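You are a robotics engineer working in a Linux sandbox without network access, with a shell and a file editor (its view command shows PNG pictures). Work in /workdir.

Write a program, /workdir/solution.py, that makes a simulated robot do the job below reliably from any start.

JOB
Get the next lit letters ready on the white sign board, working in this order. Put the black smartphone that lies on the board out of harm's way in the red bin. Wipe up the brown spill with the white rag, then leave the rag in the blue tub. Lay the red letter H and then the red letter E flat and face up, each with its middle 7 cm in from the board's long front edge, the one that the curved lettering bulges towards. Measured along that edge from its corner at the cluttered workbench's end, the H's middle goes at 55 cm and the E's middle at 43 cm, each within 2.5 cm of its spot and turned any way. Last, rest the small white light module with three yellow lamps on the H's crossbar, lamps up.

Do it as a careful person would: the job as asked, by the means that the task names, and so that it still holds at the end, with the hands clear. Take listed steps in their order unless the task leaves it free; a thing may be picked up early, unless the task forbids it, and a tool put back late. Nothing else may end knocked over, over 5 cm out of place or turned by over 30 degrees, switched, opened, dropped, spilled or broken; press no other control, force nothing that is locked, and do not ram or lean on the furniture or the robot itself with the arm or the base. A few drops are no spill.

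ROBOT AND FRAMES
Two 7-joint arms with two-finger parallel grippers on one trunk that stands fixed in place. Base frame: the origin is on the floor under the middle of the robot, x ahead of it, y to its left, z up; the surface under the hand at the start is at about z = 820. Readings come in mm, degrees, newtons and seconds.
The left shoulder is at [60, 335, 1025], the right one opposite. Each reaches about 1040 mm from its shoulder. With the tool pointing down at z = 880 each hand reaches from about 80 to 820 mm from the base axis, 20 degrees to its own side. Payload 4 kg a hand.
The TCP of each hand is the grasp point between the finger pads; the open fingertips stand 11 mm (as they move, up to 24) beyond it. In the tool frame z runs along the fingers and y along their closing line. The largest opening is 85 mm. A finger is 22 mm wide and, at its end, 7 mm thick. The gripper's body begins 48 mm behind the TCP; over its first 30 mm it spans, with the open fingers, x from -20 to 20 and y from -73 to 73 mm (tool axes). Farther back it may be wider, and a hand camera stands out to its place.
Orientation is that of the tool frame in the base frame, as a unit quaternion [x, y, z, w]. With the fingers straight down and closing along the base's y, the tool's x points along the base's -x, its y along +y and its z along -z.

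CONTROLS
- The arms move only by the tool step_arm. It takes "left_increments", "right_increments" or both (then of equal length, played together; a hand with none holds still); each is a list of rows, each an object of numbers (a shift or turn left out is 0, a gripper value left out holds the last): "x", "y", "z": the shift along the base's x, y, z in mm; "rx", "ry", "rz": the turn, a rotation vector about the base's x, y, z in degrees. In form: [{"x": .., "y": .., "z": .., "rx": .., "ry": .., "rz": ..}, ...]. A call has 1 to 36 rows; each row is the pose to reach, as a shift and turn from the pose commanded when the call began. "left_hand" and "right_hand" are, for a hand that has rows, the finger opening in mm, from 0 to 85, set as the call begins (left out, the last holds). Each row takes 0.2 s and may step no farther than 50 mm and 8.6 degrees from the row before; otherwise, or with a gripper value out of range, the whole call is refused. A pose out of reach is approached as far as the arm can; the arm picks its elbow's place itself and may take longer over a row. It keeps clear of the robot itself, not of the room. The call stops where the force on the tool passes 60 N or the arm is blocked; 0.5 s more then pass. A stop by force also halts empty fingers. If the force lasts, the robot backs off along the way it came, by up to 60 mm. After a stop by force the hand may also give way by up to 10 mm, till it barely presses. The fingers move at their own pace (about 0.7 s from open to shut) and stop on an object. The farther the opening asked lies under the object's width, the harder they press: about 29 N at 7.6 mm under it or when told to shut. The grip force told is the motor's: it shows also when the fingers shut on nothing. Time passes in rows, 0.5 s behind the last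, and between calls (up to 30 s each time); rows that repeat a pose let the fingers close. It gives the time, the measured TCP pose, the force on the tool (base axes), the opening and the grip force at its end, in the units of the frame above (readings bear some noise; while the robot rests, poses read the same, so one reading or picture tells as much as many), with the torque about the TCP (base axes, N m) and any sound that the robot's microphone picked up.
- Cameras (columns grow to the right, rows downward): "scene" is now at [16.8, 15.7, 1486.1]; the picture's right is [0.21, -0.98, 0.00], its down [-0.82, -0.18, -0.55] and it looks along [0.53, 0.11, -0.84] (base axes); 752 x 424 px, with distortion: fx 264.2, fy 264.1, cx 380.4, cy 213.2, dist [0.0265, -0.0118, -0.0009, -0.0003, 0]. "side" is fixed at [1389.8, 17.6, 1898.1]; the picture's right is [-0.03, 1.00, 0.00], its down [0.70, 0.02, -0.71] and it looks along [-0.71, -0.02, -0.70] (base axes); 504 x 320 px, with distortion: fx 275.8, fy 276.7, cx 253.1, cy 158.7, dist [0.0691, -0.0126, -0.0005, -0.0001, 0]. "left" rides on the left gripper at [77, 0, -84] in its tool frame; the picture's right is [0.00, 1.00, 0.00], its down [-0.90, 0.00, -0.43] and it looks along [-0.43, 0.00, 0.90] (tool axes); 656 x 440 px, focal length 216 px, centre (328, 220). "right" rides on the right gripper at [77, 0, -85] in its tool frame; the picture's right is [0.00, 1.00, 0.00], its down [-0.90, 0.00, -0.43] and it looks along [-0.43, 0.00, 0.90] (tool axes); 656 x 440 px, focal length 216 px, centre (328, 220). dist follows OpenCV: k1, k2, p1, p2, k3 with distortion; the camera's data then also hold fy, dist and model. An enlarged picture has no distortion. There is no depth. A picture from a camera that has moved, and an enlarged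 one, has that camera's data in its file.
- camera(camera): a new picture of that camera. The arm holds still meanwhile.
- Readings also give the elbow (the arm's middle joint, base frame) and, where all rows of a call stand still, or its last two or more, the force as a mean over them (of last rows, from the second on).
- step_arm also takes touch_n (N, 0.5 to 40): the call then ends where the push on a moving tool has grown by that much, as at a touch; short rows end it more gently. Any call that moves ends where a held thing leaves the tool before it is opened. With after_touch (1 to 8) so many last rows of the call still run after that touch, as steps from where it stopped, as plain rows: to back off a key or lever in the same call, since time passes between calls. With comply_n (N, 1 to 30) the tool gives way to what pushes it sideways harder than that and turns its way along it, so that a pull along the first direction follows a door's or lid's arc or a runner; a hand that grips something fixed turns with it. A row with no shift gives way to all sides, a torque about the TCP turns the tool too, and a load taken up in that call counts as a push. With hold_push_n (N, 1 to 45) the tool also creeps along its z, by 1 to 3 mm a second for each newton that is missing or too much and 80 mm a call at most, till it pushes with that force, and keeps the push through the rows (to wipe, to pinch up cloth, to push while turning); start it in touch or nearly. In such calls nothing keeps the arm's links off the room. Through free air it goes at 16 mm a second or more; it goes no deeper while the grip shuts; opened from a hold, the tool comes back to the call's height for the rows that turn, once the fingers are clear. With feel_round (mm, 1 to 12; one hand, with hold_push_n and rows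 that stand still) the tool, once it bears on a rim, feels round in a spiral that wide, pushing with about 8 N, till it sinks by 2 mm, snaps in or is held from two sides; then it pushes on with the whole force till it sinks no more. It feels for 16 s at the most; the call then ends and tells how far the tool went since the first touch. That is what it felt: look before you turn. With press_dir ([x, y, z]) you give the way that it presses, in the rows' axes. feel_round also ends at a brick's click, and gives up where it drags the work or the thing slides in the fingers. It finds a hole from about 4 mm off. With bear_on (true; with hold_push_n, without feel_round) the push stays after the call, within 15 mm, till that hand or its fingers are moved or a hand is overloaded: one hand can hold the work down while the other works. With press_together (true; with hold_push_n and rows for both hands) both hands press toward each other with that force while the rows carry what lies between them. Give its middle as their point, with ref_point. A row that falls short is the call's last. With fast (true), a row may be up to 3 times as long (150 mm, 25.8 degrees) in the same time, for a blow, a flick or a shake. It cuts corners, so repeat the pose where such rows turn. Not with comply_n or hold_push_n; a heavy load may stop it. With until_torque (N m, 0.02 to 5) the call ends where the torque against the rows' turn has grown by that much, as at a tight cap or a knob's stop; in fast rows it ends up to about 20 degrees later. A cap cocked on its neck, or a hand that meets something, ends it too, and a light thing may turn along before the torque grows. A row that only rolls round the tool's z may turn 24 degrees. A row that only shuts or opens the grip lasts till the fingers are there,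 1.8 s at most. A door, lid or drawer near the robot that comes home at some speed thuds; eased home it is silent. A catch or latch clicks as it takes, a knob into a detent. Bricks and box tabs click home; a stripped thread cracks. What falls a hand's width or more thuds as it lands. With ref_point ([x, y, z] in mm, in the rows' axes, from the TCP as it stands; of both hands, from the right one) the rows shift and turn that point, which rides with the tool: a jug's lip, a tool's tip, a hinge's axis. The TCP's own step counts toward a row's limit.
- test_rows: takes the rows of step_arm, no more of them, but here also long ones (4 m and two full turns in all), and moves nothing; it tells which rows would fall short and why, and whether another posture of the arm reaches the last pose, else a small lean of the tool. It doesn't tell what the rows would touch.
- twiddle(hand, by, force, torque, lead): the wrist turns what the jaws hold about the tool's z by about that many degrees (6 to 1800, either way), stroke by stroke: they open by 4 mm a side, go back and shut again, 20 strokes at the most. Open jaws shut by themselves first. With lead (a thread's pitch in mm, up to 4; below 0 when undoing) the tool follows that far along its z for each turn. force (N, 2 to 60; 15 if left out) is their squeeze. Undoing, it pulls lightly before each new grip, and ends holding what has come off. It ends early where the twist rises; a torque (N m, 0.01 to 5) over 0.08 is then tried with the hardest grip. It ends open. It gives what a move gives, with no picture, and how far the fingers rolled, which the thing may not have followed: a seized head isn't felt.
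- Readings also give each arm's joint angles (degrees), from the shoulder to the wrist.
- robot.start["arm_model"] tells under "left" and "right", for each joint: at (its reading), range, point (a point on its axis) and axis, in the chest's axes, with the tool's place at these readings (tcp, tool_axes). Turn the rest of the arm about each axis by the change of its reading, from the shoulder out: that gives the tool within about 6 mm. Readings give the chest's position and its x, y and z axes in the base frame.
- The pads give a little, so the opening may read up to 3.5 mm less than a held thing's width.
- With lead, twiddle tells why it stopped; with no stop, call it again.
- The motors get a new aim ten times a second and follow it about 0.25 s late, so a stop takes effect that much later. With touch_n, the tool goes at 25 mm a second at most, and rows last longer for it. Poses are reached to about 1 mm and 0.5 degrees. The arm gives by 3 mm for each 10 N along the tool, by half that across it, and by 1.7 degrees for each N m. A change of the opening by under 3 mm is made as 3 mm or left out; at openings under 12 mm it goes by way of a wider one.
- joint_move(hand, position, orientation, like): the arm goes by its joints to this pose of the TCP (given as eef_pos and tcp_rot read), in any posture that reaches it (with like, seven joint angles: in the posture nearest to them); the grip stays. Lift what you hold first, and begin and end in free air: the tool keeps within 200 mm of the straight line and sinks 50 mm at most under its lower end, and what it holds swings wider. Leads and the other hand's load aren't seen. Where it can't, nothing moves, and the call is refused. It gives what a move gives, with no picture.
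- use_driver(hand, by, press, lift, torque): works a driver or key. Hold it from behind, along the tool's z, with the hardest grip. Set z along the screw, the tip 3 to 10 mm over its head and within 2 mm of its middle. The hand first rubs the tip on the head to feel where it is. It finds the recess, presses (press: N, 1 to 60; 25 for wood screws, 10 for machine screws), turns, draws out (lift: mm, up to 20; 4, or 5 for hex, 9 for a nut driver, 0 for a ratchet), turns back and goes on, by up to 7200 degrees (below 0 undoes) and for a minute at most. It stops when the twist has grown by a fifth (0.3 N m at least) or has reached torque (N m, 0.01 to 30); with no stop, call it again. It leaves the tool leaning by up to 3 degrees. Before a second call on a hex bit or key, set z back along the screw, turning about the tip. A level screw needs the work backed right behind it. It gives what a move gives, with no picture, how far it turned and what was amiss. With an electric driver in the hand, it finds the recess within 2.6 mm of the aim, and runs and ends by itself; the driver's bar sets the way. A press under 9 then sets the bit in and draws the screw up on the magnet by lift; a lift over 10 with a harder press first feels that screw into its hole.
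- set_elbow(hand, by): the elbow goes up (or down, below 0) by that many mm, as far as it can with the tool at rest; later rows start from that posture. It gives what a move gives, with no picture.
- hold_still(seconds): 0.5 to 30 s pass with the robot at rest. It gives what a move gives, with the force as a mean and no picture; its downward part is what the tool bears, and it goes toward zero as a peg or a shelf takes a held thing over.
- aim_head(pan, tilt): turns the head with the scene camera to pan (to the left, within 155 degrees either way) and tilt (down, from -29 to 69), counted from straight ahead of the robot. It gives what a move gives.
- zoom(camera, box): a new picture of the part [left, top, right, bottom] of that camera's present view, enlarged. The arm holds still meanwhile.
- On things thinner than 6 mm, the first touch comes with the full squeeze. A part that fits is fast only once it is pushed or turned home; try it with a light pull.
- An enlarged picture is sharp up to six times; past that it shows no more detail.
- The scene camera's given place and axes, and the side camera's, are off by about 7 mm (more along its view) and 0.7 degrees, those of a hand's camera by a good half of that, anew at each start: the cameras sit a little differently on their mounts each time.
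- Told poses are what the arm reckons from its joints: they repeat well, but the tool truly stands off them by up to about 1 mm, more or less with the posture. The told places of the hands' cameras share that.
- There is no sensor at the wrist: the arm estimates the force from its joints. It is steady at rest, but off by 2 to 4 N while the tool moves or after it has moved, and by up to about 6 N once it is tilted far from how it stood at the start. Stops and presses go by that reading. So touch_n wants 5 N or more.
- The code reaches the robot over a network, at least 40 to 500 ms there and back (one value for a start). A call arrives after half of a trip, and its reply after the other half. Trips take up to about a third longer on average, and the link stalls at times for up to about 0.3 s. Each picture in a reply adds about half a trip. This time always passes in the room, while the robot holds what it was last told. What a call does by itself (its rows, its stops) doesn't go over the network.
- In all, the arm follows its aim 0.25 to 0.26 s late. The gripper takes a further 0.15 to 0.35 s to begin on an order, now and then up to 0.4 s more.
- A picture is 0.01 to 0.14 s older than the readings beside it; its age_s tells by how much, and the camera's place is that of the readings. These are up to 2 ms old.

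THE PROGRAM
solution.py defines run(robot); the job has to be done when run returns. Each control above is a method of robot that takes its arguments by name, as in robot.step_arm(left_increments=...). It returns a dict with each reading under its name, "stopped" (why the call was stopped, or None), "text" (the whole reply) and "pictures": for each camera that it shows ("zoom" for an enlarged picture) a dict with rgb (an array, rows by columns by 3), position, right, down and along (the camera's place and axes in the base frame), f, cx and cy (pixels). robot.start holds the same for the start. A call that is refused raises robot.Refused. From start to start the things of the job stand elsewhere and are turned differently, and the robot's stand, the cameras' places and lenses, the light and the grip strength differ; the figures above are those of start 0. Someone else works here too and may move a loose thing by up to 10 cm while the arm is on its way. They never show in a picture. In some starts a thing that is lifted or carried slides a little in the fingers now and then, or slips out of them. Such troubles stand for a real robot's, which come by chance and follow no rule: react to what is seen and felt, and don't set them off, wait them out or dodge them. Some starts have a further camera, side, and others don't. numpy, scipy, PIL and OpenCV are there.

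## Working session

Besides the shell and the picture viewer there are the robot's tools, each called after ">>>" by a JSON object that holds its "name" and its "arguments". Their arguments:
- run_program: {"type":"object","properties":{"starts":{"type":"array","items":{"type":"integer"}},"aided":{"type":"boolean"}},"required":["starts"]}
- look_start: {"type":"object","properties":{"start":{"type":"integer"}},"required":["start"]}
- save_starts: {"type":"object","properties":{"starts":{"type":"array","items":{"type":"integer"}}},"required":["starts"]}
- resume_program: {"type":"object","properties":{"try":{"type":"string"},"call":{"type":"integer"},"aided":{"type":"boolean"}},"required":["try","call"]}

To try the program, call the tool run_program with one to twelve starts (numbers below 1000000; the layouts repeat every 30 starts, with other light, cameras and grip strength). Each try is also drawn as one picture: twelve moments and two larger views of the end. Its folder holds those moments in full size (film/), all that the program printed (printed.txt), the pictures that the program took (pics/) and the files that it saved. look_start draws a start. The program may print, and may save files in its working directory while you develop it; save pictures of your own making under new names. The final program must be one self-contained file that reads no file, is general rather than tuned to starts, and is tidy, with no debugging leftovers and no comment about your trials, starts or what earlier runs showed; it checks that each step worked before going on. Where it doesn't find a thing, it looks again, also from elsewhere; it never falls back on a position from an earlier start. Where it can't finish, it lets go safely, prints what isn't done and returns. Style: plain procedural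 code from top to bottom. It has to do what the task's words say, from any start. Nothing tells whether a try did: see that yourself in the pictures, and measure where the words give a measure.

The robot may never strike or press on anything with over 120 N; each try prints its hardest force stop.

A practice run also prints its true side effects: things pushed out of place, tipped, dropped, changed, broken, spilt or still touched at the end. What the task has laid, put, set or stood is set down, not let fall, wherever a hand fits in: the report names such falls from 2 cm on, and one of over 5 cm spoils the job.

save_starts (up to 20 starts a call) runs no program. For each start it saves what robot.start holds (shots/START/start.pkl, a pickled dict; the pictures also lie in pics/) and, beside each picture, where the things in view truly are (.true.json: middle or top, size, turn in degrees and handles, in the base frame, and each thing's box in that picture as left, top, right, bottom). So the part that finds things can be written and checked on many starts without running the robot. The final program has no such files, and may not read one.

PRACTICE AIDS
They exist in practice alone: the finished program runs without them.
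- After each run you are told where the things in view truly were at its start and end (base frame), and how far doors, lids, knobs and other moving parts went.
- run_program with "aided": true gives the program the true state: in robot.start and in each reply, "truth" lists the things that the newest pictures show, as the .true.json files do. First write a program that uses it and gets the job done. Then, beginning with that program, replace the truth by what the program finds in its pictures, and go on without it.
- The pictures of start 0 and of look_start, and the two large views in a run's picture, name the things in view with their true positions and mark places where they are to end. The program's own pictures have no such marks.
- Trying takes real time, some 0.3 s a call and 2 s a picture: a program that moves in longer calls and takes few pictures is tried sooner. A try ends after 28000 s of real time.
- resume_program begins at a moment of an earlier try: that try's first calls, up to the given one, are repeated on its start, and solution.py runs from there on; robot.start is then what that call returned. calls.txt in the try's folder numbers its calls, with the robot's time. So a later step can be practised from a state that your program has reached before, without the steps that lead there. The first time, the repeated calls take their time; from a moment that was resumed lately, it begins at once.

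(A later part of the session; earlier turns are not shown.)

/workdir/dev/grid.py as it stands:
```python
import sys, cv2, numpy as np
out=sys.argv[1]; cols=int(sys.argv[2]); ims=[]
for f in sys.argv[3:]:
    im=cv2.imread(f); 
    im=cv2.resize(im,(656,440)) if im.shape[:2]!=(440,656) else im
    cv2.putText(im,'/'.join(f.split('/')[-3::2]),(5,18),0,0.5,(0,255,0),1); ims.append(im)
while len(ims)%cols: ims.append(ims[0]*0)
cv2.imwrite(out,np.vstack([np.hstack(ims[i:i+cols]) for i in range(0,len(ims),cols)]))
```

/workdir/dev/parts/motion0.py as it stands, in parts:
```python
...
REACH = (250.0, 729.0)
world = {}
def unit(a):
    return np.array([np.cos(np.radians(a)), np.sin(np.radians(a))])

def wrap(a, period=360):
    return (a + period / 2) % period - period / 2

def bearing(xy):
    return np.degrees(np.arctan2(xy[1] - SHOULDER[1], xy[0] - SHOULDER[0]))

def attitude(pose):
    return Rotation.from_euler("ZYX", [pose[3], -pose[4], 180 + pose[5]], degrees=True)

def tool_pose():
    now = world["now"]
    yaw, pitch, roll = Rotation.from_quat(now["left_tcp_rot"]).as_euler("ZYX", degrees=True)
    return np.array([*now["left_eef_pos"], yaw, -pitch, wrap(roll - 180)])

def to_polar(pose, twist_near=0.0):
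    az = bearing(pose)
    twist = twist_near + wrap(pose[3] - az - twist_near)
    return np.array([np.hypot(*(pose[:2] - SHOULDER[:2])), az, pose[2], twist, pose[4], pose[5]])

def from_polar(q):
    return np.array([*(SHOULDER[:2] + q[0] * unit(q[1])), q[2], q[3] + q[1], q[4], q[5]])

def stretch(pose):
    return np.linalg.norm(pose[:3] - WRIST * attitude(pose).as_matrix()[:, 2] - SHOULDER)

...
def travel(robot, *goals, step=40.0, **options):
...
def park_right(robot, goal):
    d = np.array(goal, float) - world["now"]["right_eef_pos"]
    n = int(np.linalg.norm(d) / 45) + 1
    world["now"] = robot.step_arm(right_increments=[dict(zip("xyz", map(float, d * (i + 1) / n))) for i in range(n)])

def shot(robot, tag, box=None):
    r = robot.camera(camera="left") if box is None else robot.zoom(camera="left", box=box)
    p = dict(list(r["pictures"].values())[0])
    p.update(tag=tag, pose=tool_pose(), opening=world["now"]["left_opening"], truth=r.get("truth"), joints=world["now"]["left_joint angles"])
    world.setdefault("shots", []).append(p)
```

>>> {"name": "run_program", "arguments": {"starts": [232,225], "aided": true}}

```text
start 232: the program ran to its end; ended at 20 s after 10 calls; force stops 0; side effects: none; picture: runs/011_start232/film.png
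truly, at the start (base frame, mm): black smartphone middle [714.0, 441.0, 825.0], turned 108.0 degrees; parts bin middle [902.0, 791.0, 883.0], turned 140.0 degrees; white rag middle [555.0, 248.0, 827.0], its own corners [[487.0, 243.0, 822.0], [508.0, 218.0, 821.0], [590.0, 191.0, 821.0], [558.0, 189.0, 827.0]], 52% lying open; blue plastic tub middle [702.0, 256.0, 843.0], turned 82.0 degrees; red letter h middle [310.0, 711.0, 825.0], turned -90.0 degrees; sign board top [640.0, 300.0, 820.0], turned -90.0 degrees; red letter e middle [272.0, 474.0, 825.0], turned -90.0 degrees; light module middle [461.0, 394.0, 822.0], turned -27.0 degrees; curled blue liner scrap middle [405.0, -19.0, 834.0], its own corners [[438.0, -92.0, 837.0], [435.0, 11.0, 829.0], [439.0, 13.0, 827.0], [438.0, -87.0, 837.0]], 66% lying open; blue backing liner middle [535.0, 10.0, 829.0], its own corners [[462.0, 21.0, 826.0], [880.0, 146.0, 823.0], [880.0, 146.0, 829.0], [461.0, 17.0, 822.0]], 99% lying open; self-adhesive light strip middle [534.0, 10.0, 829.0], its own corners [[502.0, 5.0, 821.0], [881.0, 145.0, 823.0], [881.0, 145.0, 829.0], [501.0, 1.0, 821.0]], 98% lying open
truly, at the end (base frame, mm): black smartphone middle [714.0, 441.0, 825.0], turned 108.0 degrees; parts bin middle [902.0, 791.0, 883.0], turned 140.0 degrees; white rag middle [555.0, 248.0, 827.0], its own corners [[487.0, 243.0, 822.0], [508.0, 218.0, 821.0], [590.0, 191.0, 821.0], [558.0, 189.0, 827.0]], 52% lying open; blue plastic tub middle [702.0, 256.0, 843.0], turned 82.0 degrees; red letter h middle [310.0, 711.0, 825.0], turned -90.0 degrees; sign board top [640.0, 300.0, 820.0], turned -90.0 degrees; red letter e middle [272.0, 474.0, 825.0], turned -90.0 degrees; light module middle [461.0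, 394.0, 822.0], turned -27.0 degrees; curled blue liner scrap middle [405.0, -19.0, 834.0], its own corners [[438.0, -92.0, 837.0], [435.0, 11.0, 829.0], [439.0, 13.0, 827.0], [438.0, -87.0, 837.0]], 66% lying open; self-adhesive light strip middle [534.0, 10.0, 829.0], its own corners [[502.0, 5.0, 821.0], [881.0, 145.0, 823.0], [881.0, 145.0, 829.0], [501.0, 1.0, 821.0]], 98% lying open; blue backing liner middle [535.0, 10.0, 829.0], its own corners [[462.0, 21.0, 826.0], [880.0, 146.0, 823.0], [880.0, 146.0, 829.0], [461.0, 17.0, 822.0]], 99% lying open
11.3 [4.1960e+02 5.6040e+02 1.1297e+03 8.9700e+01 1.0000e+01 1.0000e-01] [-19.0, 11.8, 9.5, 78.7, 7.0, 85.1, -61.9]
14.2 [ 4.8030e+02  4.8020e+02  1.1808e+03  2.0100e+01  2.8100e+01 -2.0000e-01] [-16.3, -1.9, 3.4, 90.3, 0.2, 63.7, -0.4]
16.3 [4.1950e+02 3.2930e+02 1.0494e+03 1.0000e-01 2.0000e-01 1.0000e-01] [-5.4, 7.8, -6.2, 97.6, 1.0, 74.5, -1.2]
19.7 [ 3.4040e+02  6.0100e+01  1.1506e+03 -9.0300e+01  1.4500e+01  1.0000e-01] [10.2, 4.6, -26.4, 84.9, -9.7, 82.3, 54.4]

start 225: the program ran to its end; ended at 26 s after 11 calls; force stops 0; side effects: none; picture: runs/011_start225/film.png
truly, at the start (base frame, mm): black smartphone middle [717.0, 274.0, 825.0], turned -120.0 degrees; parts bin middle [937.0, 580.0, 882.0], turned 111.0 degrees; white rag middle [555.0, 98.0, 827.0], its own corners [[487.0, 93.0, 822.0], [508.0, 68.0, 821.0], [590.0, 41.0, 821.0], [558.0, 39.0, 827.0]], 52% lying open; blue plastic tub middle [732.0, 74.0, 843.0], turned -173.0 degrees; red letter h middle [347.0, 514.0, 825.0], turned -90.0 degrees; sign board top [640.0, 150.0, 820.0], turned -90.0 degrees; red letter e middle [288.0, 256.0, 825.0], turned -90.0 degrees; light module middle [241.0, 177.0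, 822.0], turned -116.0 degrees; blue backing liner middle [535.0, -140.0, 829.0], its own corners [[462.0, -129.0, 826.0], [880.0, -4.0, 823.0], [880.0, -4.0, 829.0], [461.0, -133.0, 822.0]], 99% lying open; self-adhesive light strip middle [534.0, -140.0, 829.0], its own corners [[502.0, -145.0, 821.0], [881.0, -5.0, 823.0], [881.0, -5.0, 829.0], [501.0, -150.0, 821.0]], 98% lying open; curled blue liner scrap middle [405.0, -169.0, 834.0], its own corners [[438.0, -242.0, 837.0], [435.0, -139.0, 829.0], [439.0, -137.0, 827.0], [438.0, -237.0, 837.0]], 66% lying open
truly, at the end (base frame, mm): black smartphone middle [717.0, 274.0, 825.0], turned -120.0 degrees; parts bin middle [937.0, 580.0, 882.0], turned 111.0 degrees; white rag middle [555.0, 98.0, 827.0], its own corners [[487.0, 93.0, 822.0], [508.0, 68.0, 821.0], [590.0, 41.0, 821.0], [558.0, 39.0, 827.0]], 52% lying open; blue plastic tub middle [732.0, 74.0, 843.0], turned -173.0 degrees; red letter h middle [347.0, 514.0, 825.0], turned -90.0 degrees; sign board top [640.0, 150.0, 820.0], turned -90.0 degrees; red letter e middle [288.0, 256.0, 825.0], turned -90.0 degrees; light module middle [241.0, 177.0, 822.0], turned -116.0 degrees; curled blue liner scrap middle [405.0, -169.0, 834.0], its own corners [[438.0, -242.0, 837.0], [435.0, -139.0, 829.0], [439.0, -137.0, 827.0], [438.0, -237.0, 837.0]], 66% lying open; self-adhesive light strip middle [534.0, -140.0, 829.0], its own corners [[502.0, -145.0, 821.0], [881.0, -5.0, 823.0], [881.0, -5.0, 829.0], [501.0, -150.0, 821.0]], 98% lying open; blue backing liner middle [535.0, -140.0, 829.0], its own corners [[462.0, -129.0, 826.0], [880.0, -4.0, 823.0], [880.0, -4.0, 829.0], [461.0, -133.0, 822.0]], 99% lying open
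16.6 [4.2020e+02 5.5960e+02 1.1299e+03 8.9900e+01 9.6000e+00 2.0000e-01] [26.7, 31.0, 93.0, 79.8, -26.6, 92.0, -28.9]
19.6 [ 480.   480.4 1180.    20.    28.2   -0. ] [80.8, 11.2, 118.1, 92.1, -18.7, 66.4, 18.9]
22.0 [ 4.1960e+02  3.2950e+02  1.0503e+03  2.0000e-01 -0.0000e+00 -2.0000e-01] [60.9, 16.9, 79.5, 99.1, -17.1, 78.3, 21.5]
25.6 [ 3.3990e+02  6.0200e+01  1.1499e+03 -9.0500e+01  1.5200e+01  6.0000e-01] [87.3, 2.6, 57.1, 87.8, -15.2, 82.7, 60.8]
```

```bash
cd /workdir && ls runs/011_start232/pics runs/011_start225/pics | tr '\n' ' '; python3 dev/grid.py dev/m1.png 3 runs/011_start232/pics/00[0-9]_left.png runs/011_start232/pics/010_left.png runs/011_start225/pics/*_left.png
```

```text
runs/011_start225/pics: 000_left.json 000_left.png 000_right.json 000_right.png 000_scene.json 000_scene.png 000_side.json 000_side.png 007_left.json 007_left.png 010_left.json 010_left.png 012_left.json 012_left.png 015_left.json 015_left.png  runs/011_start232/pics: 000_left.json 000_left.png 000_right.json 000_right.png 000_scene.json 000_scene.png 000_side.json 000_side.png 005_left.json 005_left.png 008_left.json 008_left.png 010_left.json 010_left.png 013_left.json 013_left.png 
```

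View /workdir/dev/m1.png

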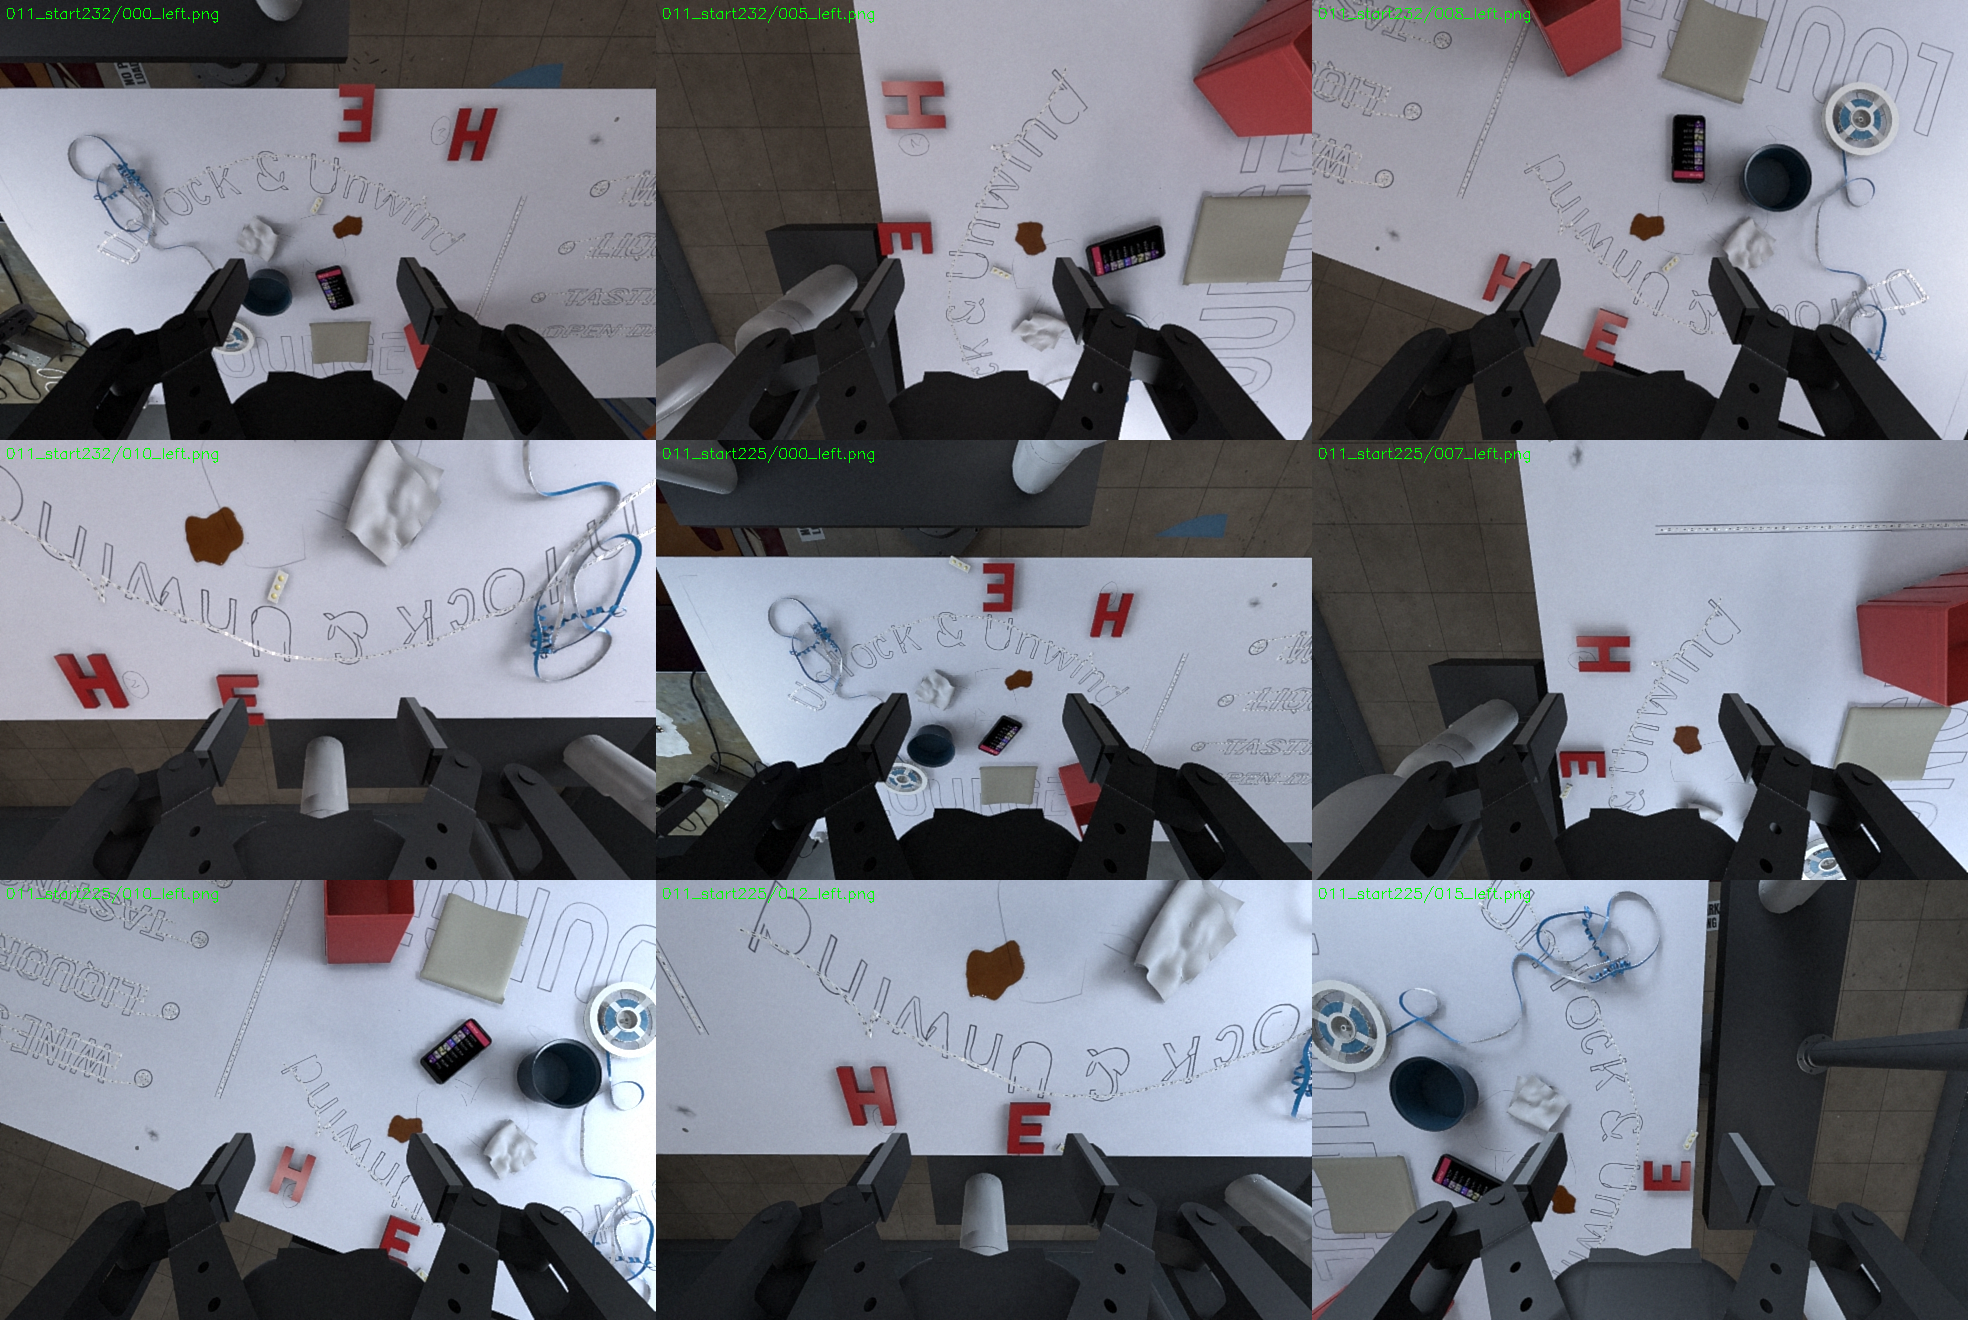

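```bash
cd /workdir/dev && cat parts/motion0.py > ../solution.py && cat >> ../solution.py <<'E'

def within_reach(pose):
    q = to_polar(np.r_[pose, 0, 0][:6].astype(float))
    for _ in range(400):
        s = stretch(from_polar(q))
        if REACH[0] <= s <= REACH[1]:
            break
        q[0] += 1 if s < REACH[0] else -1
    return from_polar(q)

def run(robot):
    world.clear(); world["now"]=robot.start
    p=dict(robot.start["pictures"]["left"]); p.update(tag="start",pose=tool_pose(),opening=85,truth=robot.start["truth"]); world["shots"]=[p]
    park_right(robot,[400,-560,1200])
    V=[(400,560,1090,90,5,0),(540,520,1180,20,35,0),(520,350,1120,0,10,0),(380,300,1060,-90,0,0),(330,-60,1150,-100,30,0)]
    v=np.array(V[0],float)
    world["now"]=robot.joint_move(hand="left",position=list(v[:3]),orientation=list(attitude(v).as_quat()),like=[-bearing(v),10,0,85,0,85,bearing(v)-v[3]])
    for k,v in enumerate(V):
        if k: travel(robot,v)
        shot(robot,"v%d"%k)
    th={t['name']:t for s in world['shots'] for t in s['truth']}
    for name,z,off in [("blue plastic tub",985,0),("white rag",955,0),("black smartphone",960,90),("parts bin",1060,90),("red letter h",915,90),("red letter e",915,90),("light module",895,0)]:
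        t=th[name]; c=np.array(t['centre'][:2]); az=bearing(c)
        yaw=az+wrap(t.get('yaw',az)+off-az,180); pitch=0
        if name=="parts bin": yaw=az; pitch=20; c=c-90*unit(az)
        g=within_reach([*c,z,yaw,pitch]); h=tool_pose()
        travel(robot,within_reach([*h[:2],max(h[2],1010),*h[3:5]]),within_reach([*g[:2],max(z,1010),*g[3:5]]),g); shot(robot,name)
    pickle.dump(world["shots"],open("shots.pkl","wb"))
    print(world["now"]["left_joint angles"])
E
```

```text
(no output)
```

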